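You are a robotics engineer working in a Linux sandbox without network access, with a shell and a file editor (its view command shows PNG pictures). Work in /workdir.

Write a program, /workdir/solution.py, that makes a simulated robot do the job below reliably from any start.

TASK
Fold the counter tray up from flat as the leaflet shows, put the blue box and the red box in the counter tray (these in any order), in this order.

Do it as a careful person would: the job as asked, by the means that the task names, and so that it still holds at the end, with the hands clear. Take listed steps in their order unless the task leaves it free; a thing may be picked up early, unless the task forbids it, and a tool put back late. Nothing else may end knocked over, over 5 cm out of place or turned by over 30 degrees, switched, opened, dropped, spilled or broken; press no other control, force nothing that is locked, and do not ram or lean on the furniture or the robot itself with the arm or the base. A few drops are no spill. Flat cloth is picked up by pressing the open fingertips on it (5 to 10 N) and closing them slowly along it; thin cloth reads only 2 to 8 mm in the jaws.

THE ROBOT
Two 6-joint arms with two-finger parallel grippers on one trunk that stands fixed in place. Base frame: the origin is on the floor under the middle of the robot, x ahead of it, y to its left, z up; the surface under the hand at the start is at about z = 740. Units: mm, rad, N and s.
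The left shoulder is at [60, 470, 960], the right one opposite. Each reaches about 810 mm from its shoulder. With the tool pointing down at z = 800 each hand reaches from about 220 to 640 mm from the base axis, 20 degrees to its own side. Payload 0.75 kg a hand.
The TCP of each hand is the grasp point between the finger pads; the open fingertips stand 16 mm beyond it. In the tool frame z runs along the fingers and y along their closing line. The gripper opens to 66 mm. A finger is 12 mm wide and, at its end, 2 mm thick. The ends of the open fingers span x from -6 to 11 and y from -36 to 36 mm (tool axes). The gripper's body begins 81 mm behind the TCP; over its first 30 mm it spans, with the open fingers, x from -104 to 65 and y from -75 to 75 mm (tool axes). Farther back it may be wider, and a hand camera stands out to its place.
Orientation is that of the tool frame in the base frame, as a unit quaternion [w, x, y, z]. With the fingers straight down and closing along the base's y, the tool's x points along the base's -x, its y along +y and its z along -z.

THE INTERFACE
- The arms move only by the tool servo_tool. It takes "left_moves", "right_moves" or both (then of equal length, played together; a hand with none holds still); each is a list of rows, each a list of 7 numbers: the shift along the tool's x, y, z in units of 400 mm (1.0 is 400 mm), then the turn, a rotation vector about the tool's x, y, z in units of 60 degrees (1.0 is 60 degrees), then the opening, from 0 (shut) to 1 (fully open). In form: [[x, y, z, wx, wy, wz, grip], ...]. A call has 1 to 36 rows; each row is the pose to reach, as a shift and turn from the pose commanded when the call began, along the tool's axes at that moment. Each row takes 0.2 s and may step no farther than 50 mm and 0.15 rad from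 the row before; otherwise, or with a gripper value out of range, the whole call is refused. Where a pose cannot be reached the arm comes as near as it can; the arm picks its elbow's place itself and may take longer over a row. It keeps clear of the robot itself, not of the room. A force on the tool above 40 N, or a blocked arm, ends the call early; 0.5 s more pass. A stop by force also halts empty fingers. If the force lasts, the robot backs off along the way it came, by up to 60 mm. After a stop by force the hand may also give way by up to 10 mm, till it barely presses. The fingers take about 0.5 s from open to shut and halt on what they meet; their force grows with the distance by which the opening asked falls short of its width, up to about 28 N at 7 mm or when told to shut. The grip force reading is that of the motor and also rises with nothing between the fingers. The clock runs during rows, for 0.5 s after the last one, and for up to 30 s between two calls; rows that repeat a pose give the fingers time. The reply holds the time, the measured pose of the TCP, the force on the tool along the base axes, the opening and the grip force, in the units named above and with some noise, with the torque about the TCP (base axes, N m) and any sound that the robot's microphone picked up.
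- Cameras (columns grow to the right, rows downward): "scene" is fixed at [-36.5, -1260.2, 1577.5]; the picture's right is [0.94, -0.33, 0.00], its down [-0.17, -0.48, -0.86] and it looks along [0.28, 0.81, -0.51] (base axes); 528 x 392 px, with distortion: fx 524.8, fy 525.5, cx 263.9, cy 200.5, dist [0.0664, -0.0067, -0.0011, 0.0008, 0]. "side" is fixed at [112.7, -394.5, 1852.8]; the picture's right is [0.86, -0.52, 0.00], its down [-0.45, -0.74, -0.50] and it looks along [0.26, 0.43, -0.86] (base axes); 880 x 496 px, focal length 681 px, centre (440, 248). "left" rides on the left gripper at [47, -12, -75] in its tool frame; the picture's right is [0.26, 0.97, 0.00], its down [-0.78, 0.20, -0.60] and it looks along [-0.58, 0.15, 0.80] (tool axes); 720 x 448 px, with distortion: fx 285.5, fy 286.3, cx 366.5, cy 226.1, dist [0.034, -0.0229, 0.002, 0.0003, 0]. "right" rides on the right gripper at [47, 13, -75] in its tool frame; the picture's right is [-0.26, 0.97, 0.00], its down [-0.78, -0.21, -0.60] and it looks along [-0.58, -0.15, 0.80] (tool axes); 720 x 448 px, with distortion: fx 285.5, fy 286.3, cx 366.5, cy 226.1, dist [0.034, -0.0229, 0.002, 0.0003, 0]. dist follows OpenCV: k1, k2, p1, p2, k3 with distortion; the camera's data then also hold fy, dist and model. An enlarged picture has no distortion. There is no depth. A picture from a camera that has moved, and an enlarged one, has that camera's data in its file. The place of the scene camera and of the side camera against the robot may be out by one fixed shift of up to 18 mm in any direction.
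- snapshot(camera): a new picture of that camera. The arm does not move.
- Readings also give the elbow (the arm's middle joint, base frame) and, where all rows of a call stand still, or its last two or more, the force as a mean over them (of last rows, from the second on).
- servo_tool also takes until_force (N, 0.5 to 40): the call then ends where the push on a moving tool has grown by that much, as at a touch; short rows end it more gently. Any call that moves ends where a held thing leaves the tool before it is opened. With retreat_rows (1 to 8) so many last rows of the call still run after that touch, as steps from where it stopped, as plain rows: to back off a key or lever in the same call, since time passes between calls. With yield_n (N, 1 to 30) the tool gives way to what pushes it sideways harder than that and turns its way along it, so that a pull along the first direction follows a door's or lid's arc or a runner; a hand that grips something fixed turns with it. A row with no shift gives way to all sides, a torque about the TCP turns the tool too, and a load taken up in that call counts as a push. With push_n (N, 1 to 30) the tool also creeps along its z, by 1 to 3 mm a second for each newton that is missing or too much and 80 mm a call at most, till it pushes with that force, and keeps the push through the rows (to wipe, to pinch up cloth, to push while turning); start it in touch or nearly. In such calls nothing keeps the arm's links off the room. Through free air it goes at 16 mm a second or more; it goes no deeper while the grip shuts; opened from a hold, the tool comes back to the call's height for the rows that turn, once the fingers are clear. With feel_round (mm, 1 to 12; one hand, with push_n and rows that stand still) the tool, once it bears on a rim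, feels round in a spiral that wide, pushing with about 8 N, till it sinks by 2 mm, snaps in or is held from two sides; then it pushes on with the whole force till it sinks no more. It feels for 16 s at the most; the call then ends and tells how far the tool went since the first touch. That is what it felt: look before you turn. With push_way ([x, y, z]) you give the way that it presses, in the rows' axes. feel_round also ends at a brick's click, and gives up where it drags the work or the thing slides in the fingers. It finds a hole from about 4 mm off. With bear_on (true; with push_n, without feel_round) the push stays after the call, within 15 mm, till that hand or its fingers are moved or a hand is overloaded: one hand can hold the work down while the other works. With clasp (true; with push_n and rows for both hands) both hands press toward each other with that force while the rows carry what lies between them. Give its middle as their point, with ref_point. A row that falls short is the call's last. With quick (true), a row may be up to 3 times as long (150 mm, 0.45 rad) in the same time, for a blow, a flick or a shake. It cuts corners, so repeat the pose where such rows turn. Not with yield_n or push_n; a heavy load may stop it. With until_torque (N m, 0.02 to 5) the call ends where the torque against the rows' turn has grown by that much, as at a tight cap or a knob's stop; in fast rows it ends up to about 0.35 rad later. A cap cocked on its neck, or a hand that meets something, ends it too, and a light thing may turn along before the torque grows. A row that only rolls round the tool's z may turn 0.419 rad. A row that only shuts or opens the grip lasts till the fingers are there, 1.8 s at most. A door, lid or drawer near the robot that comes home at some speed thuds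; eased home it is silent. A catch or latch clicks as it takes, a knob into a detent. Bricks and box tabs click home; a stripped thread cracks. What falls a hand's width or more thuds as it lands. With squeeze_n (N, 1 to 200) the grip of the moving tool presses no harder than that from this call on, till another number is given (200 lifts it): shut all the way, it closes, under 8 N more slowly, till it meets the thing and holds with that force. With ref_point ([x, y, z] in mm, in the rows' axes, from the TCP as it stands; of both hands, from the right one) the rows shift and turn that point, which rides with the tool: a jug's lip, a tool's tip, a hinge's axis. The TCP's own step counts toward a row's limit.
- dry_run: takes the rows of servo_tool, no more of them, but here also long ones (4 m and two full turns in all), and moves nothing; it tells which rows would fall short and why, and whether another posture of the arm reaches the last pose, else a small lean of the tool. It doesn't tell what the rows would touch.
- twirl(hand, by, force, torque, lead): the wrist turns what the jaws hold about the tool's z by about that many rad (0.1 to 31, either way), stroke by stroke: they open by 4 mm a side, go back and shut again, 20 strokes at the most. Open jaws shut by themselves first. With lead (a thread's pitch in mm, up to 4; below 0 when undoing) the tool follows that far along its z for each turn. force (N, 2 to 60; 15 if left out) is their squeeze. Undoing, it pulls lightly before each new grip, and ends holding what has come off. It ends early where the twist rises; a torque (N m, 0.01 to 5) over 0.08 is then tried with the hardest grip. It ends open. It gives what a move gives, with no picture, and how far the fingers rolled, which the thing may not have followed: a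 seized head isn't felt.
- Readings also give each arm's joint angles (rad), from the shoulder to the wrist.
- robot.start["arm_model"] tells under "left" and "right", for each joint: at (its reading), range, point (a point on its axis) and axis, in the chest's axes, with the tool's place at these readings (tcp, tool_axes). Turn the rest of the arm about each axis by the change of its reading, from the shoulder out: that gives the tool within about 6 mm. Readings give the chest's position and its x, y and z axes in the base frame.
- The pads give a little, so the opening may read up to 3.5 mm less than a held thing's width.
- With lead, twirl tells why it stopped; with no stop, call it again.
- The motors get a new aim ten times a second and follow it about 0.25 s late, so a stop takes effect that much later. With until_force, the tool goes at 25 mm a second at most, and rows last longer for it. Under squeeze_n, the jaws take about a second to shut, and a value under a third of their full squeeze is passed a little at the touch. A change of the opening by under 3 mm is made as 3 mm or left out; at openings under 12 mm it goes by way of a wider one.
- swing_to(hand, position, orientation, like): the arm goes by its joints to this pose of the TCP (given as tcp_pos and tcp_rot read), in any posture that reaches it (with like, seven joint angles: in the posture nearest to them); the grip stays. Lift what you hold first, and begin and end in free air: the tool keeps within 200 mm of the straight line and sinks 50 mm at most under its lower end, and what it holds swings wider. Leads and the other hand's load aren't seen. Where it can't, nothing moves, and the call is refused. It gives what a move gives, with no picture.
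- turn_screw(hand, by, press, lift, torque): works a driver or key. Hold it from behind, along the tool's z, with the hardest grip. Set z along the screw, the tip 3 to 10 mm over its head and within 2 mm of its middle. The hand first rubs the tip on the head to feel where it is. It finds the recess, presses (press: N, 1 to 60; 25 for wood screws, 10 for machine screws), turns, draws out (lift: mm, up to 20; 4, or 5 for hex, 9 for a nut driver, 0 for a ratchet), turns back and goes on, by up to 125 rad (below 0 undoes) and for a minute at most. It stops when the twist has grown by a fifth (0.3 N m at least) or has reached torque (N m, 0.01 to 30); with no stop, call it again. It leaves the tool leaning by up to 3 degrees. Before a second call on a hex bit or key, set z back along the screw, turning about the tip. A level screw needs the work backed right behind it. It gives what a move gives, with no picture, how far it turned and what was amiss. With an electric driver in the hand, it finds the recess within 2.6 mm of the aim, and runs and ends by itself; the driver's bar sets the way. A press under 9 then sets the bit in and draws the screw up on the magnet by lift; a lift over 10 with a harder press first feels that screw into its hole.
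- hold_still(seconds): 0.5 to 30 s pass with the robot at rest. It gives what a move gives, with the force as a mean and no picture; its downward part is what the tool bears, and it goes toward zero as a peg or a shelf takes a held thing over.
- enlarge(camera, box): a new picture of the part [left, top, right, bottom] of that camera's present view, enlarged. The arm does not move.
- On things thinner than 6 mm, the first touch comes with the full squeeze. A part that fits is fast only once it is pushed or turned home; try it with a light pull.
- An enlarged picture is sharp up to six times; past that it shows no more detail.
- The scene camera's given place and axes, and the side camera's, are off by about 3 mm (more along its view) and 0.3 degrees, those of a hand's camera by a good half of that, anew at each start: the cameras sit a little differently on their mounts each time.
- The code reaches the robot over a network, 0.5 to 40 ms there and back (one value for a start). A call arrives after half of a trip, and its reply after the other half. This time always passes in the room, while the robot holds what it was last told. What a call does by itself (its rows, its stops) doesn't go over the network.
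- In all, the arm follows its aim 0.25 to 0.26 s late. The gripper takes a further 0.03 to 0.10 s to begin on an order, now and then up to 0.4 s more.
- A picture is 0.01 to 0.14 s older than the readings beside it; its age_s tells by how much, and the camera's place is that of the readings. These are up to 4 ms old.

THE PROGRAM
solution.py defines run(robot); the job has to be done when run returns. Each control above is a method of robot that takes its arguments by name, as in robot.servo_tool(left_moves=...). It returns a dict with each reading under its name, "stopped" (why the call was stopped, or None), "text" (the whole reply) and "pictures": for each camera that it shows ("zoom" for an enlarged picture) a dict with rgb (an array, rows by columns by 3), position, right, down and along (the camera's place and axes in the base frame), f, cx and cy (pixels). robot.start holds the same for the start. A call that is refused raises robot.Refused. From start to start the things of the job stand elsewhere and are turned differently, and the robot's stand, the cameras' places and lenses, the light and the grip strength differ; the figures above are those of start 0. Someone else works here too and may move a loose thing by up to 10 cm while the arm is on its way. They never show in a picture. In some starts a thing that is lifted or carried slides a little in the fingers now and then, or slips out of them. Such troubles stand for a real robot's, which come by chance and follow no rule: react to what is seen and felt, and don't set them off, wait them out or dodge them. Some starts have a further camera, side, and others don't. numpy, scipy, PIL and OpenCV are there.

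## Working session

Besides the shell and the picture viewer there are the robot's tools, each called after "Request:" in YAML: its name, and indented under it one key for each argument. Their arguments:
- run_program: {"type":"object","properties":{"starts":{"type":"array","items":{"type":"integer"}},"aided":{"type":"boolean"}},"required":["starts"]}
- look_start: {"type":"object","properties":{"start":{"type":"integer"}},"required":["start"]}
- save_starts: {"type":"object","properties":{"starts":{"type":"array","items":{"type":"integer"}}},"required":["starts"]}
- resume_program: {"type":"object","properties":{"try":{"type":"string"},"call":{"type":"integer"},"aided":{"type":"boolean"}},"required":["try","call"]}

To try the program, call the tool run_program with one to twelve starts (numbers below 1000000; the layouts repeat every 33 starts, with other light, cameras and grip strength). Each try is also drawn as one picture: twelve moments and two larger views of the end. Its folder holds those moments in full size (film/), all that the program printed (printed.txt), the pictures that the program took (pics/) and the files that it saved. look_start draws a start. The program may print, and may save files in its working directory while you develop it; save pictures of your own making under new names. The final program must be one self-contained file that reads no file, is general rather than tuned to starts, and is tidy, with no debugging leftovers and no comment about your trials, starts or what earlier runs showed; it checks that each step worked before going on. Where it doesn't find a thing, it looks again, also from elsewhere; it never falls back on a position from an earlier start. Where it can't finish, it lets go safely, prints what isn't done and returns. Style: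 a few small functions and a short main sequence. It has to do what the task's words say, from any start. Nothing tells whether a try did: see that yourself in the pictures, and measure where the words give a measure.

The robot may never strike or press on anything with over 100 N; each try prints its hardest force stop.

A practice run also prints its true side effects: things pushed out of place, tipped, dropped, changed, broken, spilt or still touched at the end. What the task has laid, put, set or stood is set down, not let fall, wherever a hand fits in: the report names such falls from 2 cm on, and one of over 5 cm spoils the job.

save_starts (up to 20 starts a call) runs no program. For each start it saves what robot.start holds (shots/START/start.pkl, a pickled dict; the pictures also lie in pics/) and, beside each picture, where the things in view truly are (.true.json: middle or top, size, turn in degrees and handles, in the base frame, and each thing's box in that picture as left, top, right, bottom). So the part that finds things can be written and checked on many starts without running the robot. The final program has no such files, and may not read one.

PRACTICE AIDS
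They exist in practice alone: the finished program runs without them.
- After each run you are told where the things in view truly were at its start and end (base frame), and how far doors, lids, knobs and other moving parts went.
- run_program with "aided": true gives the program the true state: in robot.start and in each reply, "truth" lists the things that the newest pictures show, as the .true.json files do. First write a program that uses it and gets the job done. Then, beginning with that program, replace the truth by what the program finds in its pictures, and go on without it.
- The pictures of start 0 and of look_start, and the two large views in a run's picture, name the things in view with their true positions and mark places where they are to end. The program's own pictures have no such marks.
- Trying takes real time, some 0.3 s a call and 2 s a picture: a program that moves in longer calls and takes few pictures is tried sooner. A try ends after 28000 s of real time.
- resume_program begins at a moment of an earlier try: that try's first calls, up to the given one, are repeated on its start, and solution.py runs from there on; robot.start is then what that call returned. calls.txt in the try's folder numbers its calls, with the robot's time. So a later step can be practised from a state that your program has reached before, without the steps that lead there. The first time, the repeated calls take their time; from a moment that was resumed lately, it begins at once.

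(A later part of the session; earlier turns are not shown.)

```bash
cd /workdir && cat src/a_arm.py
```

```text
"""Folds a roll-end counter tray up from its flat blank and puts two boxes in it.

Units are mm, N and degrees; joints are in rad. The tray frame has its origin on the table under
the middle of the tray's floor, X across the tray (away from the robot), Y along it (to the left).
"""
import re
from collections import namedtuple
from contextlib import suppress
from itertools import product

import cv2
import numpy as np
from scipy.ndimage import map_coordinates
from scipy.optimize import least_squares
from scipy.spatial.transform import Rotation

X, Y, Z = np.eye(3)
SIDE = {"left": 1, "right": -1}
OTHER = {"left": "right", "right": "left"}
TABLE = 740.0
OPEN = 66.0


class Failed(Exception):
    """A step could not be finished."""


# ---------------------------------------------------------------- geometry

def vec(*parts):
    return np.array(parts, float)


def unit(v):
    return v / np.linalg.norm(v, axis=-1, keepdims=True)


def from_rotvec(v):
    return cv2.Rodrigues(np.asarray(v, float))[0]


def to_rotvec(R):
    return Rotation.from_matrix(R).as_rotvec()


def turn(axis, degrees):
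    return from_rotvec(axis * np.radians(degrees))


class Frame(namedtuple("Frame", "p R")):
    """A rigid placement."""

    def __matmul__(self, other):
        return Frame(self.point(other.p), self.R @ other.R)

    def point(self, points):
        return self.p + np.asarray(points, float) @ self.R.T

    def inverse(self):
        return Frame(-self.p @ self.R, self.R.T)

    def nudged(self, shift, rotvec):
        return self @ Frame(shift, from_rotvec(rotvec))

    def toward(self, other, part):
        way = self.inverse() @ other
        return self.nudged(way.p * part, to_rotvec(way.R) * part)

    def steps_to(self, other, mm, rad):
        way = self.inverse() @ other
        return int(np.ceil(max(1, np.linalg.norm(way.p) / mm, np.linalg.norm(to_rotvec(way.R)) / rad)))


def on_table(x, y, yaw):
    return Frame(vec(x, y, TABLE), turn(Z, yaw))


def place_of(thing):
    return on_table(thing["x"], thing["y"], thing["yaw"])


BASE = on_table(0, 0, 0)
STILL = Frame(np.zeros(3), np.eye(3))


# ---------------------------------------------------------------- arms

class Pose(namedtuple("Pose", "p R width push", defaults=(OPEN, np.zeros(3)))):
    """The middle between the fingertips, the tool's axes, the opening and the force to push with."""

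    def plus(self, shift):
        return self._replace(p=self.p + shift)

    def pushing(self, force):
        return self._replace(push=force)

    def opened(self, width):
        return self._replace(width=width)

    def swung(self, R, about):
        return self._replace(p=about + R @ (self.p - about), R=R @ self.R)


def facing(heading, dip, roll=0):
    """The axes of a tool that points to this heading, so far below the level."""
    return turn(Z, heading) @ turn(Y, 90 + dip) @ turn(Z, roll)


def fingertip(at, R, side, width=OPEN):
    """The pose that puts at a point the lowest corner of the fingertip on that side of the hand."""
    return Pose(at - R[:, 1] * np.sign(R[:, 1] @ side) * width / 2 + R[:, 0] * np.clip(50 * R[2, 0], -5, 5), R, width)


def pressing(pose):
    """Poses that press down firmly and then ease off; the joints' friction keeps up the force."""
    return [pose.pushing(-force * Z) for force in (0, 6, 13, 13, 13, 9)]


TIPS = Frame(vec(1, 0, 16), np.eye(3))
UPPER_ARM, FOREARM, HAND = 305.85, 300.0, 199.7
JOINT_ZERO = vec(0, 0.19595, -0.19595, 0, -0.0008, 0)
STIFFNESS = vec(160, 220, 380, 50, 110, 22) * 1000
LAG = np.array([[0, 0, 3, 0], [11, -24, 6, 14], [2, -5, 6, 4], [0, -3, 3, 2], [0, -3, 5, 0], [0, 0, 3, 0]]) / 1000
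LAG_DOUBT = np.array([[1, 0, 1, 0], [4, 4, 4, 4], [3, 3, 3, 3], [3, 5, 2, 3], [3, 5, 2, 3], [2, 0, 1, 0]]) / 1000


class Arm:
    """One arm's kinematics, its calibration, and the lag of its soft joints behind their command."""

    def __init__(self, hand, reading):
        self.hand = hand
        self.shoulder = vec(60, 470 * SIDE[hand], 960)
        self.signs = np.where([1, 0, 0, 1, 0, 1], -SIDE[hand], 1)
        self.errors = np.zeros((3, 6))
        self.lag, self.doubt = LAG.copy(), np.diag(np.r_[LAG_DOUBT.ravel(), np.zeros(6)] ** 2)
        self.read(reading)
        self.reset_command(10)
        self.drop_plan()

    def reset_command(self, doubt):
        """Takes the arm's present pose for its command, give or take so many mm."""
        self.command = self.tcp(self.q)
        self.doubt[24:, 24:] += np.diag(np.repeat([doubt, doubt / 300], 3) ** 2)

    def drop_plan(self):
        self.goal, self.opening = self.q, min(OPEN, self.width)
        self.way, self.trim, self.push = np.zeros(6), np.zeros(6), np.zeros(3)

    def read(self, reading):
        self.q = np.delete(reading[self.hand + "_joint angles"], 2) + JOINT_ZERO
        self.force = np.array(reading[self.hand + "_ft_force"])
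        self.width = reading[self.hand + "_gripper_width"]

    def chain(self, q):
        """The joints' places and axes, and the TCP."""
        p, R, places, axes = self.shoulder, np.eye(3), [], []
        for angle, axis, link in zip(q, self.signs[:, None] * [Z, Y, Y, Z, Y, Z], (0, UPPER_ARM, FOREARM, 0, 0, HAND)):
            places.append(p)
            axes.append(R @ axis)
            R = R @ from_rotvec(axis * angle)
            p = p + R[:, 2] * link
        return np.array(places), np.array(axes), Frame(p, R)

    def tcp(self, q):
        return self.chain(q)[2]

    def displaced(self, shift, tilt):
        """A shift, and a turn about the shoulder."""
        R = from_rotvec(tilt)
        return Frame(self.shoulder + shift - R @ self.shoulder, R)

    def true_tcp(self, q, errors):
        """The TCP, given the errors of the joints' zeros, the arm's base and the camera's mount."""
        return self.displaced(*errors[1].reshape(2, 3)) @ self.tcp(q + errors[0])

    def tips(self, q):
        return self.true_tcp(q, self.errors) @ TIPS

    def joints(self, tips, near):
        """The joint readings that put the fingertips at a place, or None if it is out of reach."""
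        p, R = self.displaced(*self.errors[1].reshape(2, 3)).inverse() @ tips @ TIPS.inverse()
        wrist = p - R[:, 2] * HAND - self.shoulder
        bend = (wrist @ wrist - UPPER_ARM ** 2 - FOREARM ** 2) / (2 * UPPER_ARM * FOREARM)
        if abs(bend) > 0.98:
            return None
        waist, elbow = np.arctan2(wrist[1], wrist[0]), np.arccos(bend)
        lift = np.arctan2(np.hypot(*wrist[:2]), wrist[2]) - np.arctan2(np.sin(elbow), UPPER_ARM / FOREARM + bend)
        M = (from_rotvec(Z * waist) @ from_rotvec(Y * (lift + elbow))).T @ R
        both = [self.signs * vec(waist, lift, elbow, np.arctan2(s * M[1, 2], s * M[0, 2]), s * np.arccos(min(M[2, 2], 1)),
                                 np.arctan2(s * M[2, 1], -s * M[2, 0])) - self.errors[0] for s in (1, -1)]
        return min(both, key=lambda q: np.abs(q - near).sum())

    def reach(self, tips):
        q = self.joints(tips, self.goal)
        if q is None:
            raise Failed(f"the {self.hand} hand can't reach {tips.p.round()}")
        return q

    def can_reach(self, tips):
        q = self.joints(tips, vec(0, 0.7, 1.3, 0, 1.1, 0))
        return q is not None and 0.45 < q[2] < 2.55 and abs(q[5]) < 2.7

    def lagging(self):
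        return np.linalg.norm(self.tips(self.q).p - self.tips(self.goal).p)

    def torques(self, q, force):
        places, axes, tcp = self.chain(q)
        return np.cross(axes, tcp.point(TIPS.p) - places) @ force

    def lag_terms(self, q):
        """Per joint, what its lag depends on: the weight that it bears and the way that it last moved."""
        places, axes, tcp = self.chain(q)
        load = np.cross(axes, tcp.point([0, 0, -110]) - places) @ -Z / 500
        return np.column_stack([np.ones(6), load, self.way, self.way * np.abs(load)])

    def command_for(self, q):
        """The TCP command that brings the joints to q and leaves them pushing with self.push."""
        self.way = np.clip(self.way + (q - self.goal) / 0.002, -1, 1)
        self.goal = q
        lag = (self.lag * self.lag_terms(q)).sum(1)
        return self.tcp(q + lag + self.trim + self.torques(q, self.push) / STIFFNESS)

    def learn(self):
        """A Kalman update of the lag and of the command, from where a move through free air has ended."""
        places, axes, tcp = self.chain(self.q)
        moves = np.r_[np.cross(axes, tcp.p - places).T, axes.T * 150]
        by_lag = (moves[:, :, None] * self.lag_terms(self.q)).reshape(6, 24)
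        by_command = np.diag(np.repeat([1.0, 150], 3))
        by_command[:3, 3:] = np.cross(np.eye(3), tcp.p - self.shoulder).T
        H = np.c_[by_lag, -by_command]
        miss = np.r_[self.command.p - tcp.p, 150 * to_rotvec(self.command.R @ tcp.R.T)] - by_lag @ self.lag.ravel()
        stuck = moves * (np.abs(self.way) < 1) * LAG[:, 2:].sum(1)
        weight = np.linalg.inv(H @ self.doubt @ H.T + stuck @ stuck.T + 0.6 * np.eye(6))
        if miss @ weight @ miss > 60:
            return
        gain = self.doubt @ H.T @ weight
        self.doubt -= gain @ H @ self.doubt
        lag, shift, tilt = np.split(gain @ miss, [24, 27])
        self.lag += lag.reshape(6, 4)
        self.command = self.displaced(shift, tilt) @ self.command


class Rig:
    """Both arms, moved by poses in the tray frame unless another is given, and what is known of the tray and the boxes."""

    def __init__(self, robot):
        self.robot = robot
        self.arms = {hand: Arm(hand, robot.start) for hand in SIDE}
        self.tray = dict.fromkeys(["x", "y", "yaw", *CREASES], 0.0)
        self.boxes = {}
        self.work_place = self.held = None
        self.clicks = 0

    @property
    def frame(self):
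        return place_of(self.tray)

    def tips(self, hand):
        arm = self.arms[hand]
        return self.frame.inverse() @ arm.tips(arm.q)

    def plan(self, hand, poses, step, frame):
        arm, rows = self.arms[hand], []
        for pose in poses:
            start, opening, push = arm.tips(arm.goal), arm.opening, arm.push
            end = frame @ pose
            count = max(start.steps_to(end, step, min(0.12, step / 200)),
                        int(np.abs(arm.reach(end) - arm.goal).max() * 200 / step))
            for part in np.linspace(0, 1, count + 1)[1:]:
                q = arm.reach(start.toward(end, part))
                arm.opening = opening + (pose.width - opening) * part
                arm.push = push + (frame.R @ pose.push - push) * part
                rows.append((arm.command_for(q), arm.opening))
        return rows

    def move(self, paths, step=25, wait=0, frame=None, **options):
        """Takes each hand through its poses, by about step mm a row."""
        rows = {hand: self.plan(hand, poses, step, frame or self.frame) for hand, poses in paths.items()}
        count = max(map(len, rows.values())) + wait
        return self.send([{hand: r[min(i, len(r) - 1)] for hand, r in rows.items()} for i in range(count)], **options)

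    def travel(self, paths, step=35, frame=None):
        """A move that ends in free air."""
        for hand in paths:
            self.arms[hand].trim = np.zeros(6)
        self.move(paths, step, 1, frame)
        for hand in paths:
            self.arms[hand].learn()

    def send(self, rows, **options):
        """Plays rows of {hand: (command, opening)}, on past stops for card that left the fingers. Returns what was told."""
        told = ""
        while rows:
            rows = self.subdivided(rows)
            count = min(36, len(rows))
            reply = self.servo(rows[:count], options)
            told += reply["text"]
            stop = reply["stopped"] or "".join(re.findall(".* out of reach.*", reply["text"]))
            if stop:
                aims = {hand: (arm.command, arm.opening) for hand, arm in self.arms.items()}
                for arm in self.arms.values():
                    arm.reset_command(2 if reply["stopped"] else 20)
                row = re.search(r"row (\d+).*left the tool", stop)
                if not row or told.count("left the tool") > 5:
                    for arm in self.arms.values():
                        arm.drop_plan()
                    raise Failed(stop)
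                count = int(row[1]) - 1
                rows = [{**aims, **rest} for rest in rows]
            rows = rows[count:]
        return told

    def subdivided(self, rows):
        last, fine = {hand: arm.command for hand, arm in self.arms.items()}, []
        for row in rows:
            count = max(last[hand].steps_to(end, 48, 0.145) for hand, (end, _) in row.items())
            fine += [{hand: (last[hand].toward(end, (i + 1) / count), width) for hand, (end, width) in row.items()}
                     for i in range(count)]
            last = {hand: end for hand, (end, _) in row.items()}
        return fine

    def servo(self, rows, options):
        moves = {}
        for hand in rows[0]:
            arm = self.arms[hand]
            ways = [(arm.command.inverse() @ row[hand][0], row[hand][1]) for row in rows]
            moves[hand + "_moves"] = [np.r_[way.p / 400, np.degrees(to_rotvec(way.R)) / 60, np.clip(width / OPEN, 0, 1)].tolist()
                                      for way, width in ways]
            arm.command = rows[-1][hand][0]
        reply = self.robot.servo_tool(**moves, **options)
        self.clicks += reply["text"].count("click")
        for arm in self.arms.values():
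            arm.read(reply)
        return reply

    def settle(self, hand, within=1.0, tries=3):
        """Takes out what is left of the lag."""
        arm = self.arms[hand]
        for _ in range(tries):
            if arm.lagging() < within:
                return
            miss = arm.goal - arm.q
            miss[np.abs(miss) < 0.0012] = 0
            arm.trim = np.clip(arm.trim + miss * (miss * arm.way > 0.9 * np.abs(miss)), -0.015, 0.015)
            arm.way = np.where(miss, np.sign(miss), arm.way)
            self.send([{hand: (arm.command_for(arm.goal), arm.opening)}])

    def look(self, camera):
        picture = self.robot.snapshot(camera=camera)["pictures"][camera]
        return View(picture, self.arms.get(camera))
```

```bash
cd /workdir && sed -n 1,420p src/c_fold.py
```

```text
# ---------------------------------------------------------------- looking

def aside(rig, hand):
    """Where an idle hand waits."""
    return Pose(*rig.frame.inverse() @ BASE @ Frame(vec(300, 300 * SIDE[hand], 260), facing(-30 * SIDE[hand], 90)))


def survey(rig):
    """Views of the whole table from both hands."""
    views = []
    for x, y, z, heading, dip in ((300, 250, 300, 0, 97), (330, 260, 300, -10, 70), (430, 270, 250, -80, 80)):
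        rig.travel({hand: [Pose(vec(x, y * side, z), facing(heading * side, dip))] for hand, side in SIDE.items()}, frame=BASE)
        views += [rig.look(hand) for hand in SIDE]
    return views


def find_all(rig):
    """Finds the flat blank and the boxes, and calibrates the arms roughly. Returns the views."""
    views = survey(rig)
    scene = rig.look("scene")
    rig.tray = find(views + [scene], "tray", [rig.tray])
    calibrate(rig, views)
    for colour in BOXES:
        rig.boxes[colour] = find(views + [scene], colour, LYING[:1])
    check(rig, 'found')  # DBG
    return views + [scene]


def calibrate_closely(rig):
    views = []
    for x, y, z, heading, dip, roll in ((-60, 230, 170, -70, 95, 0), (60, 200, 120, -115, 75, 0), (-20, 120, 150, -90, 55, -110),
                                        (-90, 150, 130, -40, 80, 0), (0, 200, 100, -90, 60, -40), (0, 170, 200, -80, 90, 0)):
        rig.travel({hand: [Pose(vec(x, y * side, z), facing(heading * side, dip, roll * side))] for hand, side in SIDE.items()})
        views += [rig.look(hand) for hand in SIDE]
    sightings = calibrate(rig, views)
    check(rig, 'calibrated')  # DBG
    if min(map(sightings.count, SIDE)) < 3:
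        raise Failed("the hand cameras see too little of the blank")


def locate(rig, hands=SIDE, guesses=({},)):
    """Looks where the tray now lies, and which of some guesses at the creases that were last moved is nearest."""
    over = on_table(np.clip(rig.tray["x"], 330, 420), np.clip(rig.tray["y"], -110, 110), 0)
    rig.travel({hand: [Pose(vec(0, 170 * SIDE[hand], 200), facing(-80 * SIDE[hand], 90))] for hand in hands}, frame=over)
    views = [rig.look(hand) for hand in hands]
    shapes = [{**rig.tray, **guess} for guess in guesses]
    spread = {"x": 10, "y": 10, "yaw": 4, **{crease: 3 for crease in CREASES if rig.tray[crease]}, **dict.fromkeys(guesses[0], 15)}
    tray = min((match(views, "tray", shape, spread) for shape in shapes), key=lambda tray: misfit(views, "tray", tray))
    if misfit(views, "tray", tray) > 0.06:
        print('lost', misfit(views, "tray", tray))  # DBG
        if len(hands) < 2:
            raise Failed("the tray isn't as it was expected")
        views += survey(rig)
        tray = match(views, "tray", find(views + [rig.look("scene")], "tray", shapes), spread)
    rig.tray = tray
    check(rig, 'm%.3f' % misfit(views, "tray", tray))  # DBG


def locate_box(rig, colour, hand):
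    """Looks for a box under a hand and, if it isn't there, all over the table."""
    views = [rig.look(hand)]
    box = match(views, colour, rig.boxes[colour], {"x": 30, "y": 30, "yaw": 30}, 600)
    print('box m%.3f' % misfit(views, colour, box))  # DBG
    if misfit(views, colour, box) > 0.2:
        box = find(views + survey(rig) + [rig.look("scene")], colour, LYING)
    rig.boxes[colour] = box
    check(rig, colour)  # DBG


# ---------------------------------------------------------------- boxes

def grasp_for(rig, box):
    """A hand, and its pose in the box's frame, that can grip a box by its long sides."""
    for dip, hand in product((90, 78, 65), sorted(SIDE, key=lambda hand: -SIDE[hand] * (box["y"] - 80))):
        inward = turn(Z, -30 * SIDE[hand]) @ X
        for heading in sorted((0, 180), key=lambda heading: -turn(Z, box["yaw"] + heading)[:, 0] @ inward):
            grasp = Pose((box["size"][2] - 17) * Z, facing(heading, dip))
            if rig.arms[hand].can_reach(place_of(box) @ grasp) and rig.arms[hand].can_reach(place_of(box) @ grasp.plus(110 * Z)):
                return hand, grasp
    raise Failed("the box is out of reach")


def lies_below(rig, colour, hand, pose):
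    """Takes a hand to a pose over a box, and looks whether the box is still there."""
    expected = place_of(rig.boxes[colour])
    rig.travel({hand: [Pose(*rig.frame.inverse() @ expected @ pose)], OTHER[hand]: [aside(rig, OTHER[hand])]})
    locate_box(rig, colour, hand)
    return expected.steps_to(place_of(rig.boxes[colour]), 20, 0.3) == 1


def pick(rig, colour):
    """Comes down on a box, watching it, and grips it."""
    for _ in range(4):
        hand, grasp = grasp_for(rig, rig.boxes[colour])
        if all(lies_below(rig, colour, hand, grasp.plus(height * Z)) for height in (110, 42)):
            break
    else:
        raise Failed(f"the {colour} box is never where it was last seen")
    frame, low = place_of(rig.boxes[colour]), grasp.plus(rig.boxes[colour]["z"] * Z)
    rig.travel({hand: [low.plus(30 * Z)]}, frame=frame)
    rig.move({hand: [low]}, 15, frame=frame, until_force=22)
    if rig.arms[hand].lagging() < 9:
        rig.move({hand: [low.opened(0)]}, wait=3, frame=frame, squeeze_n=14)
        show(rig, hand, 'grip %.1f' % rig.robot.last[hand + '_grip_force'])  # DBG
        if abs(rig.arms[hand].width - rig.boxes[colour]["size"][1]) < 6:
            rig.held = colour, hand, grasp.opened(0)
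            return hand, grasp.opened(0)
    raise Failed(f"the fingers missed the {colour} box")


def carry(rig, colour, hand, grasp, goal, height):
    """Takes a gripped box to a height over a goal."""
    rig.move({hand: [grasp.plus(height * Z).pushing(3 * Z)]}, 16, frame=goal)
    rig.settle(hand, 2)
    show(rig, hand, 'carried')  # DBG
    if abs(rig.arms[hand].width - rig.boxes[colour]["size"][1]) > 6:
        rig.held = None
        raise Failed(f"the {colour} box has slipped out of the fingers")


def set_down(rig, colour, hand, grasp, goal, floor):
    """Lowers a gripped box till it stands, and lets go of it."""
    box, down = rig.boxes[colour], grasp.plus(floor * Z)
    rig.move({hand: [down.pushing(3 * Z), down, down.pushing(-2 * Z)]}, 10, 1, goal)
    show(rig, hand, 'down')  # DBG
    if rig.arms[hand].lagging() > 20:
        raise Failed(f"something is in the way of the {colour} box")
    rig.held = None
    box.update(x=goal.p[0], y=goal.p[1], z=floor, yaw=np.degrees(to_rotvec(goal.R)[2]))
    rig.move({hand: [down.opened(box["size"][1] + 7).plus(z * Z) for z in (0, 0, 0, 10, 50)]}, 12, frame=goal, squeeze_n=200)
    rig.move({hand: [grasp.plus(130 * Z).opened(OPEN)]}, wait=1, frame=goal)
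    locate_box(rig, colour, hand)


def either_way(goal, grasp):
    """A box's goal, turned half round if the hand holds the box that way."""
    return goal @ Frame(0 * Z, turn(Z, 180 * (grasp.R[1, 1] < 0)))


def in_tray(rig, colour):
    corners = rig.frame.inverse().point(box_solids(rig.boxes[colour])[0])
    return (np.abs(corners[:, :2]) < (68, 89)).all()


def load(rig, colour):
    """Sets a box down in its half of the tray."""
    locate(rig)
    align(rig, 60, 0.5)
    hand, grasp = pick(rig, colour)
    carry(rig, colour, hand, grasp, place_of(rig.boxes[colour]), 80)
    for _ in range(2):
        locate(rig, [OTHER[hand]])
        goal = either_way(rig.frame.nudged(33 * BOXES[colour] * Y, 0 * Z), grasp)
        carry(rig, colour, hand, grasp, goal, 80)
    set_down(rig, colour, hand, grasp, goal, 3)
    locate(rig)
    if not in_tray(rig, colour):
        raise Failed(f"the {colour} box isn't in the tray")


# ---------------------------------------------------------------- making room

def work_place(views):
    """Where both hands can fold the tray, with its floor on the table and room behind it."""
    def room(x):
        return bare(views, vec(*product((x - 105, x - 95, x - 85, x + 180, x + 190), range(-250, 251, 20), [TABLE]))).sum()

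    return on_table(max((386, 378, 394), key=room), 10, 0)


def clearance(points, start, goal):
    """How far points lie from the blank on its way to the goal, and from the hands as they fold it there."""
    zones = [(start.toward(goal, part), half) for part in np.linspace(0.1, 1, 10) for half in ((122, 147), (62, 214))]
    zones += [(goal, (150, 150)), (goal.nudged(15 * X, 0 * Z), (60, 360))]
    return np.min([np.linalg.norm(np.maximum(np.abs(frame.inverse().point(points)[..., :2]) - half, 0), axis=-1)
                   for frame, half in zones], 0)


def park(rig, colour, views, goal):
    """Moves a box to a clear spot, if it is in the way."""
    box = place_of(rig.boxes[colour])
    if clearance(box.point(vec(*product((-0.5, 0, 0.5), repeat=3)) * BOX), rig.frame, goal).min() > 15:
        return False
    hand, grasp = pick(rig, colour)
    taken = ~bare(views, GRID) & (np.linalg.norm(GRID - box.p, axis=-1) > 75) & (clearance(GRID, rig.frame, rig.frame) > 10)
    room = 5 * cv2.distanceTransform(cv2.medianBlur(np.uint8(~taken), 3), cv2.DIST_L2, 3)
    reach = GRID - rig.arms[hand].shoulder
    usable = (clearance(GRID, rig.frame, goal) > 80) & (abs(np.hypot(reach[..., 0], reach[..., 1]) - 410) < 130)
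    best = np.unravel_index((1000 * usable + np.minimum(room, 125) - 0.2 * np.linalg.norm(GRID - box.p, axis=-1)).argmax(), room.shape)
    print('park', colour, GRID[best], room[best]); cv2.imwrite('room_%s.png' % colour, np.uint8(np.clip(room * (1 + usable), 0, 255)))  # DBG
    spot = either_way(on_table(*GRID[best][:2], np.degrees(np.arctan2(*reach[best][1::-1]))), grasp)
    for place in (place_of(rig.boxes[colour]), spot):
        carry(rig, colour, hand, grasp, place, 18)
    set_down(rig, colour, hand, grasp, spot, 0)
    return True


def slide(rig):
    """Slides the blank toward the work place under the fingertips: of both hands or, without turning it, of the one that reaches."""
    way = rig.frame.inverse() @ rig.work_place
    way = STILL.toward(way, 1 / STILL.steps_to(way, 1000, 0.9))
    middle = {hand: fingertip(3 * Z, facing(-65 * side - rig.tray["yaw"], 68), X, 0) for hand, side in SIDE.items()}
    touch = {hand: middle[hand].plus(100 * side * Y @ rig.frame.R).swung(STILL.toward(way, -0.5).R, 0 * Z) for hand, side in SIDE.items()}
    hands = [hand for hand in SIDE if rig.arms[hand].can_reach(rig.frame @ touch[hand])]
    if len(hands) < 2:
        touch, way = {hand: middle[hand] for hand in hands}, Frame(0.7 * way.p, np.eye(3))
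    paths = {}
    for hand, pose in touch.items():
        drag = 4 * unit(way.point(pose.p) - pose.p)
        paths[hand] = [Pose(*STILL.toward(way, part) @ pose, 0, drag * (part > 0) - 9 * Z)
                       for part in np.linspace(0, 1, STILL.steps_to(way, 8, 0.05) + 1)]
    rig.travel({hand: [pose.plus(90 * Z), pose.plus(10 * Z)] for hand, pose in touch.items()})
    rig.move({hand: [touch[hand]] + path for hand, path in paths.items()}, wait=1)
    for hand in paths: show(rig, hand, 'slid')  # DBG
    rig.move({hand: [path[-1].pushing(0 * Z).plus(z * Z) for z in (0, 15, 90)] for hand, path in paths.items()})


def drag(rig):
    """Takes the tray to the work place by its far long wall."""
    hand, angle = "left" if rig.tray["y"] > 0 else "right", rig.tray["wall", 1]
    grip_far_wall(rig, hand)
    rig.move({hand: [on_far_wall(hand, angle).pushing(3 * Z)]}, 8)
    rig.move({hand: [on_far_wall(hand, angle, *row) for row in ((0, 36), (20, 36), (20, 36), (20, 106))]}, 8, frame=rig.work_place)


def align(rig, mm=14, rad=0.15):
    """Brings the tray back to the work place, if it was seen to have strayed."""
    for _ in range(5):
        if rig.frame.steps_to(rig.work_place, mm, rad) == 1:
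            return
        (drag if rig.tray["wall", 1] > 60 else slide)(rig)
        locate(rig)
    raise Failed("the tray doesn't get back to the work place")


def make_room(rig):
    """Clears the boxes out of the way, slides the blank to the work place and calibrates the arms on it."""
    views = find_all(rig)
    rig.work_place = work_place(views)
    for _ in range(8):
        if not any([park(rig, colour, views, rig.work_place) for colour in BOXES]):
            locate(rig)
            if rig.frame.steps_to(rig.work_place, 8, 0.07) == 1:
                return calibrate_closely(rig)
            slide(rig)
    raise Failed("the blank doesn't get to the work place")


# ---------------------------------------------------------------- folding

def crease_long_wall(rig, side):
    """Bends a flat long wall up a little: one fingertip pins its crease, the other lifts its free edge."""
    hand, out, axis = "left", side * X, -side * Y
    astride = fingertip(125.3 * out + 70 * Y, turn(axis, -2.3) @ facing(-90, 82 + 5 * side), out)
    rig.travel({hand: [astride.plus(70 * Z)]})
    rig.travel({hand: [astride.plus(8 * Z)]})
    rig.move({hand: [astride, astride.pushing(-13 * Z - 3 * out)]}, wait=2)
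    pinch = Pose(np.r_[rig.tips(hand).p[:2], astride.p[2]], astride.R, 44, -17 * Z - 3 * out)

    def lifted(degrees):
        return pinch.swung(turn(axis, degrees), np.r_[pinch.p[:2], 3] - 31 * out)

    for angles, press, step, squeeze in ((np.r_[0, 0:4:0.5, 4:10:1.5], 1, 25, 8), (np.r_[10:39:2, 38, 38], 1, 8, 11),
                                         ((38, 32, 26, 19), 0.75, 5, 11)):
        rig.move({hand: [lifted(angle).pushing(press * pinch.push) for angle in angles]}, step, squeeze_n=squeeze)
        show(rig, hand, 'crease')  # DBG
        if rig.arms[hand].width < 50:
            break
    free = lifted(angles[-1]).opened(OPEN if rig.arms[hand].width >= 50 else 44)
    rig.move({hand: [free] + [free.pushing(0 * Z).plus(z * Z) for z in (0, 10, 60)]}, squeeze_n=200)
    locate(rig, guesses=[{("wall", side): 12}])


def raise_long_wall(rig, side, overfold):
    """Folds a creased long wall well past upright and holds it there, as it springs back a long way."""
    hand, holder, out, axis = "left", "right", side * X, -side * Y
    R = turn(axis, -10) @ facing(-90, 70 - 8 * side)

    def at(angle, effort=1):
        along = turn(axis, angle) @ out
        tip = 64 * out + vec(0, 55, 1.5) + 57 * along - 12 * turn(axis, max(angle, 70)) @ out
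        return fingertip(tip, R, out).pushing(effort * (0.035 * angle * np.cross(axis, along) - 3 * along))

    start = max(17, rig.tray["wall", side] - 10)
    hold = fingertip(vec(0, -65, 3) - 17 * out, facing(90, 55), out, 20)
    beside = at(start, 0).plus(12 * out)
    rig.travel({hand: [beside.plus(80 * Z)], holder: [hold.plus(90 * Z)]})
    rig.travel({hand: [beside], holder: [hold.plus(8 * Z)]})
    rig.move({holder: [hold, hold.pushing(-16 * Z)]})
    over = [at(start, 0)] + [at(angle) for angle in np.linspace(start, overfold - 12, 18)] + [at(overfold - 6, 1.5), at(overfold, 2.2)]
    rig.move({hand: over, holder: [hold.pushing(-16 * Z - pose.push * X) for pose in over]})
    show(rig, hand, 'over')  # DBG
    rig.robot.hold_still(seconds=30)
    rig.move({hand: [at(angle, (angle - 85) / 50) for angle in (125, 110, 95)] + [at(70, 0), at(70, 0).plus(50 * Z)]}, 10)
    rig.move({holder: [hold, hold.plus(90 * Z)]})
    locate(rig, guesses=[{("wall", side): angle, ("ear", side, 1): ear, ("ear", side, -1): ear}
                         for angle, ear in ((85, -8), (92, -35), (30, -1))])


def fold_long_walls(rig):
    locate(rig)
    align(rig, 10, 0.08)
    for side, _ in product((-1, 1), range(5)):
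        if rig.tray["wall", side] < 12:
            crease_long_wall(rig, side)
            align(rig)
    for (side, enough), overfold in product(((-1, 86), (1, 82)), (147, 143, 147, 151)):
        if 8 < rig.tray["wall", side] < enough:
            raise_long_wall(rig, side, overfold)
            align(rig, 18)
    if min(rig.tray["wall", 1], rig.tray["wall", -1]) < 75:
        raise Failed("a long wall doesn't stay up")


def on_far_wall(hand, angle, width=0, height=36):
    lean = turn(Y, 90 - angle)
    return Pose(vec(64, 36 * SIDE[hand], 1.5) + lean @ (height * Z), lean @ facing(-90 * SIDE[hand], 57), width)


def grip_far_wall(rig, hand):
    """Grips the far long wall and presses the tray down by it."""
    angle = rig.tray["wall", 1]
    rig.travel({hand: [on_far_wall(hand, angle, 40, 106)]})
    rig.travel({hand: [on_far_wall(hand, angle, 40)]})
    rig.move({hand: [on_far_wall(hand, angle)] * 3 + pressing(on_far_wall(hand, angle))})
    if not 0.8 < rig.arms[hand].width < 6:
        raise Failed("the fingers missed the long wall")


def hold_upright(rig, hand):
    """Upright, the gripped wall backs the end wall, and its ear is low enough for the roll."""
    rig.move({hand: pressing(on_far_wall(hand, 91))}, 8)
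    rig.tray["wall", 1] = 90


def fold_ear(rig, hand, side):
    """Swings an ear in, low down, and pinches it flat against its long wall, so that it springs back to square."""
    locate(rig, [hand], [{("ear", side, SIDE[hand]): angle} for angle in (-30, -5, 30)])
    out, end = side * X, SIDE[hand] * Y
    up, inward = (turn(Y, -side * (rig.tray["wall", side] + more)) @ out for more in (0, 90))

    def at(angle, finger, width, effort=1):
        along, ahead = (np.cos(a) * end + np.sin(a) * inward for a in np.radians([angle, angle + 90]))
        touch = 64 * out + 87.5 * end + 1.5 * Z + 12 * up + 41 * along - 1.5 * ahead
        R = turn(Y, 10 * side * (angle < 70)) @ facing(-90 * SIDE[hand], 62)
        width = width if finger > 0 else width - touch @ out
        middle = touch + 5 * R[:, 0] - R[:, 1] * np.sign(R[:, 1] @ out) * finger * width / 2
        return Pose(middle, R, width, effort * 0.02 * max(angle, 0) * ahead * (Y if finger < 0 else 1))

    start = rig.tray["ear", side, SIDE[hand]]
    beside = at(start, 1, 46, 0).plus((18 - start / 5) * out)
    swing = [at(angle, 1, 25 - min(angle, 0)) for angle in np.linspace(start, 100, 7)]
    swing += [at(100, 1, 16), at(100, 1, 8), at(100, 1, 0), at(84, 1, 0)]
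    pinch = [at(angle, -1, behind) for angle, behind in ((84, 76), (105, 74), (125, 70), (145, 68), (162, 68), (175, 67))]
    rig.travel({hand: [beside.plus(75 * Z)]})
    rig.travel({hand: [beside]}, 15)
    rig.move({hand: swing}, 7)
    rig.move({hand: pinch[:1]}, 2)
    rig.move({hand: pinch[1:] + [pinch[-1].opened(4)]}, 5, wait=2)
    show(rig, hand, 'ear')  # DBG
    caught = 5 < rig.arms[hand].width < 14
    free = at(75, -1, 80, 0)
    rig.move({hand: [pose.pushing(0 * Z) for pose in pinch[::-1]] + [free, free.plus(70 * Z)]}, 8)
    if not caught:
        raise Failed("the fingers missed an ear")
    rig.tray["ear", side, SIDE[hand]] = 90


def under_end(end, angle, reach):
    """The lower fingertip under an end's flap, which stands at this angle, so far from its foot."""
    return fingertip(vec(25, 91 * end, 1.5) + reach * end * turn(X, end * angle) @ Y, turn(X, -52 * end) @ facing(0, 90), -Z)


def raise_end(rig, hand):
    """The holder lifts the tray so that the hand gets under the end's flap; the hand then breaks its top crease."""
    end, holder = SIDE[hand], OTHER[hand]
    grip = on_far_wall(holder, rig.tray["wall", 1])

    def around(outer, dip, width):
        return fingertip(vec(0, 91 * end, 3) + 50 * end * turn(X, end * outer) @ Y, turn(X, end * (dip - 90)) @ facing(0, 90), -end * Y, width)

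    rig.travel({hand: [under_end(end, 2, 134).plus(80 * Z)]})
    rig.travel({hand: [under_end(end, 2, 134)]})
    rig.move({holder: [grip, grip.plus(28 * Z)]}, 8, wait=1)
    rig.move({hand: [under_end(end, 2, 104)]}, 10)
    hold_upright(rig, holder)
    rig.move({hand: [under_end(end, angle, reach) for angle, reach in ((12, 104), (25, 100), (35, 85))]}, 10)
    rig.move({hand: [around(*row) for row in ((70, 40, 34), (45, 60, 26), (25, 85, 24), (8, 108, 20), (4, 118, 16))]}, 10, wait=2)
    show(rig, hand, 'broken')  # DBG
    rig.move({hand: [around(15, 90, 40), around(15, 90, 50).plus(80 * Z)]}, 15)
    locate(rig, [hand], [{("outer", end): outer, ("top", end): top} for outer, top in ((15, 40), (0, 0))])
    if rig.tray["outer", end] + rig.tray["top", end] < 35:
        raise Failed("the end's flap doesn't come up")


def astride_end(end, y, z, dip, width, press):
    """The outer fingertip at this place behind an end wall, the other one over or inside the wall."""
    R = turn(X, end * (dip - 90))
    return Pose(vec(0, y * end, z) - end * width / 2 * R @ Y, R @ facing(0, 90), width, -press * Z - end * Y)


RAISE = [(213, 22, 36, 30, 0), (168, 27, 36, 45, 0), (123, 32, 36, 48, 0), (108, 41, 36, 50, 0), (95, 44, 36, 50, 0)]
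ROLL = [(93.5, 43, 55, 46, 1), (92.5, 37, 62, 36, 3), (92.5, 34, 75, 29, 5), (92.5, 28, 85, 25, 5)]
TUCK = [(92.5, 20, 93, 30, 3), (92.5, 10, 96, 34, 1), (92.5, 10, 96, 20, 0), (92.5, 12, 92, 15, 0)]
ROCK = [(92.5, 14, 84, 14, 0), (92.5, 14, 84, 5, 1), (92.5, 14, 97, 5, 6), (92.5, 14, 97, 14, 3)]
LEAVE = [(102, 14, 90, 30, 0), (102, 90, 90, 30, 0)]


def roll_end(rig, hand):
    """Rolls the inner wall over the ears. Rocking the hand while it pinches the double wall draws the tabs into their slots."""
    def along(rows, step, wait=0):
        rig.move({hand: [astride_end(SIDE[hand], *row) for row in rows]}, step, wait)

    clicks, start = rig.clicks, astride_end(SIDE[hand], *RAISE[0]).pushing(0 * Z)
    rig.travel({hand: [start.plus(80 * Z), start]}, 25)
    along(RAISE + ROLL, 7)
    show(rig, hand, 'roll')  # DBG
    if rig.arms[hand].lagging() > 12:
        along((RAISE + ROLL)[:1:-1], 15)
        raise Failed("the inner wall doesn't go down")
```

```bash
cd /workdir && sed -n 420,520p src/c_fold.py
```

```text
        raise Failed("the inner wall doesn't go down")
    along(TUCK, 6)
    for _ in range(4):
        for row in ROCK:
            along([row], 6, 1)
        show(rig, hand, 'rock')  # DBG
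        if rig.clicks > clicks:
            break
    along(LEAVE, 20)


def press_end(rig, hand):
    """Presses a rolled end wall's tabs home."""
    top = Pose(vec(0, 86 * SIDE[hand], 61), facing(-90 * SIDE[hand], 91), 40)
    rig.travel({hand: [top.plus(50 * Z), top.plus(10 * Z)]})
    rig.settle(hand)
    rig.move({hand: [top.pushing(-force * Z) for force in (0, 8, 16, 22)]}, wait=3)
    show(rig, hand, 'pressed')  # DBG
    rig.move({hand: [top, top.plus(50 * Z)]})


def locate_end(rig, end):
    """Looks whether an end is flat, creased, sprung open or rolled."""
    shapes = ((0, 0, 0), (15, 40, 0), (50, 45, 60), (90, 90, 90))
    locate(rig, guesses=[{("outer", end): outer, ("top", end): top, ("inner", end): inner} for outer, top, inner in shapes])


def fold_end(rig, hand):
    end, holder, clicks = SIDE[hand], OTHER[hand], rig.clicks
    if rig.tray["ear", -1, end] > 70:
        locate_end(rig, end)
    else:
        locate(rig)
    align(rig)
    grip_far_wall(rig, holder)
    for side in (1, -1):
        if rig.tray["ear", side, end] < 70:
            fold_ear(rig, hand, side)
    locate(rig, [hand])
    if rig.tray["outer", end] + rig.tray["top", end] < 35:
        raise_end(rig, hand)
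    else:
        hold_upright(rig, holder)
    roll_end(rig, hand)
    rig.move({holder: [on_far_wall(holder, 90, 20, height) for height in (36, 36, 106)]})
    locate_end(rig, end)
    if rig.tray["outer", end] > 80:
        press_end(rig, hand)
    if rig.clicks == clicks:
        raise Failed("the tabs didn't click home")
    rig.tray.update({(crease, end): 90 for crease in ("outer", "top", "inner")})


# ---------------------------------------------------------------- the job

def let_go(rig):
    """Puts a held box back, loosens both grips and lifts the hands clear."""
    with suppress(Failed):
        if rig.held:
            box = rig.boxes[rig.held[0]]
            carry(rig, *rig.held, rig.arms[rig.held[1]].tips(rig.arms[rig.held[1]].q) @ Frame(*rig.held[2][:2]).inverse(), 30)
            carry(rig, *rig.held, place_of(box), 80)
            set_down(rig, *rig.held, place_of(box), box["z"])
    for hand, _ in product(sorted(SIDE, key=lambda hand: -rig.arms[hand].width), range(3)):
        here = Pose(*rig.tips(hand), min(OPEN, rig.arms[hand].width + 25))
        if here.p[2] < 110 and not rig.held:
            with suppress(Failed):
                rig.move({hand: [here, here, here.plus((130 - here.p[2]) * Z)]}, 15, squeeze_n=200)


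def attempt(rig, step, *args):
    for _ in range(TRIES):
        try:
            step(rig, *args)
            return True
        except Failed as trouble:
            print(trouble)
            let_go(rig)
    return False


STEPS = {"lay out the blank": (make_room,), "fold up the long walls": (fold_long_walls,),
         "fold the left end": (fold_end, "left"), "fold the right end": (fold_end, "right"),
         "put in the blue box": (load, "blue"), "put in the red box": (load, "red")}
TRIES = 4


def run(robot):
    rig, to_do = Rig(robot), list(STEPS)
    rig = spy(robot)  # DBG
    while to_do and attempt(rig, *STEPS[to_do[0]]):
        to_do.pop(0)
    print("Not done: " + ", ".join(to_do) if to_do else "The tray is folded and both boxes are in it.")
```

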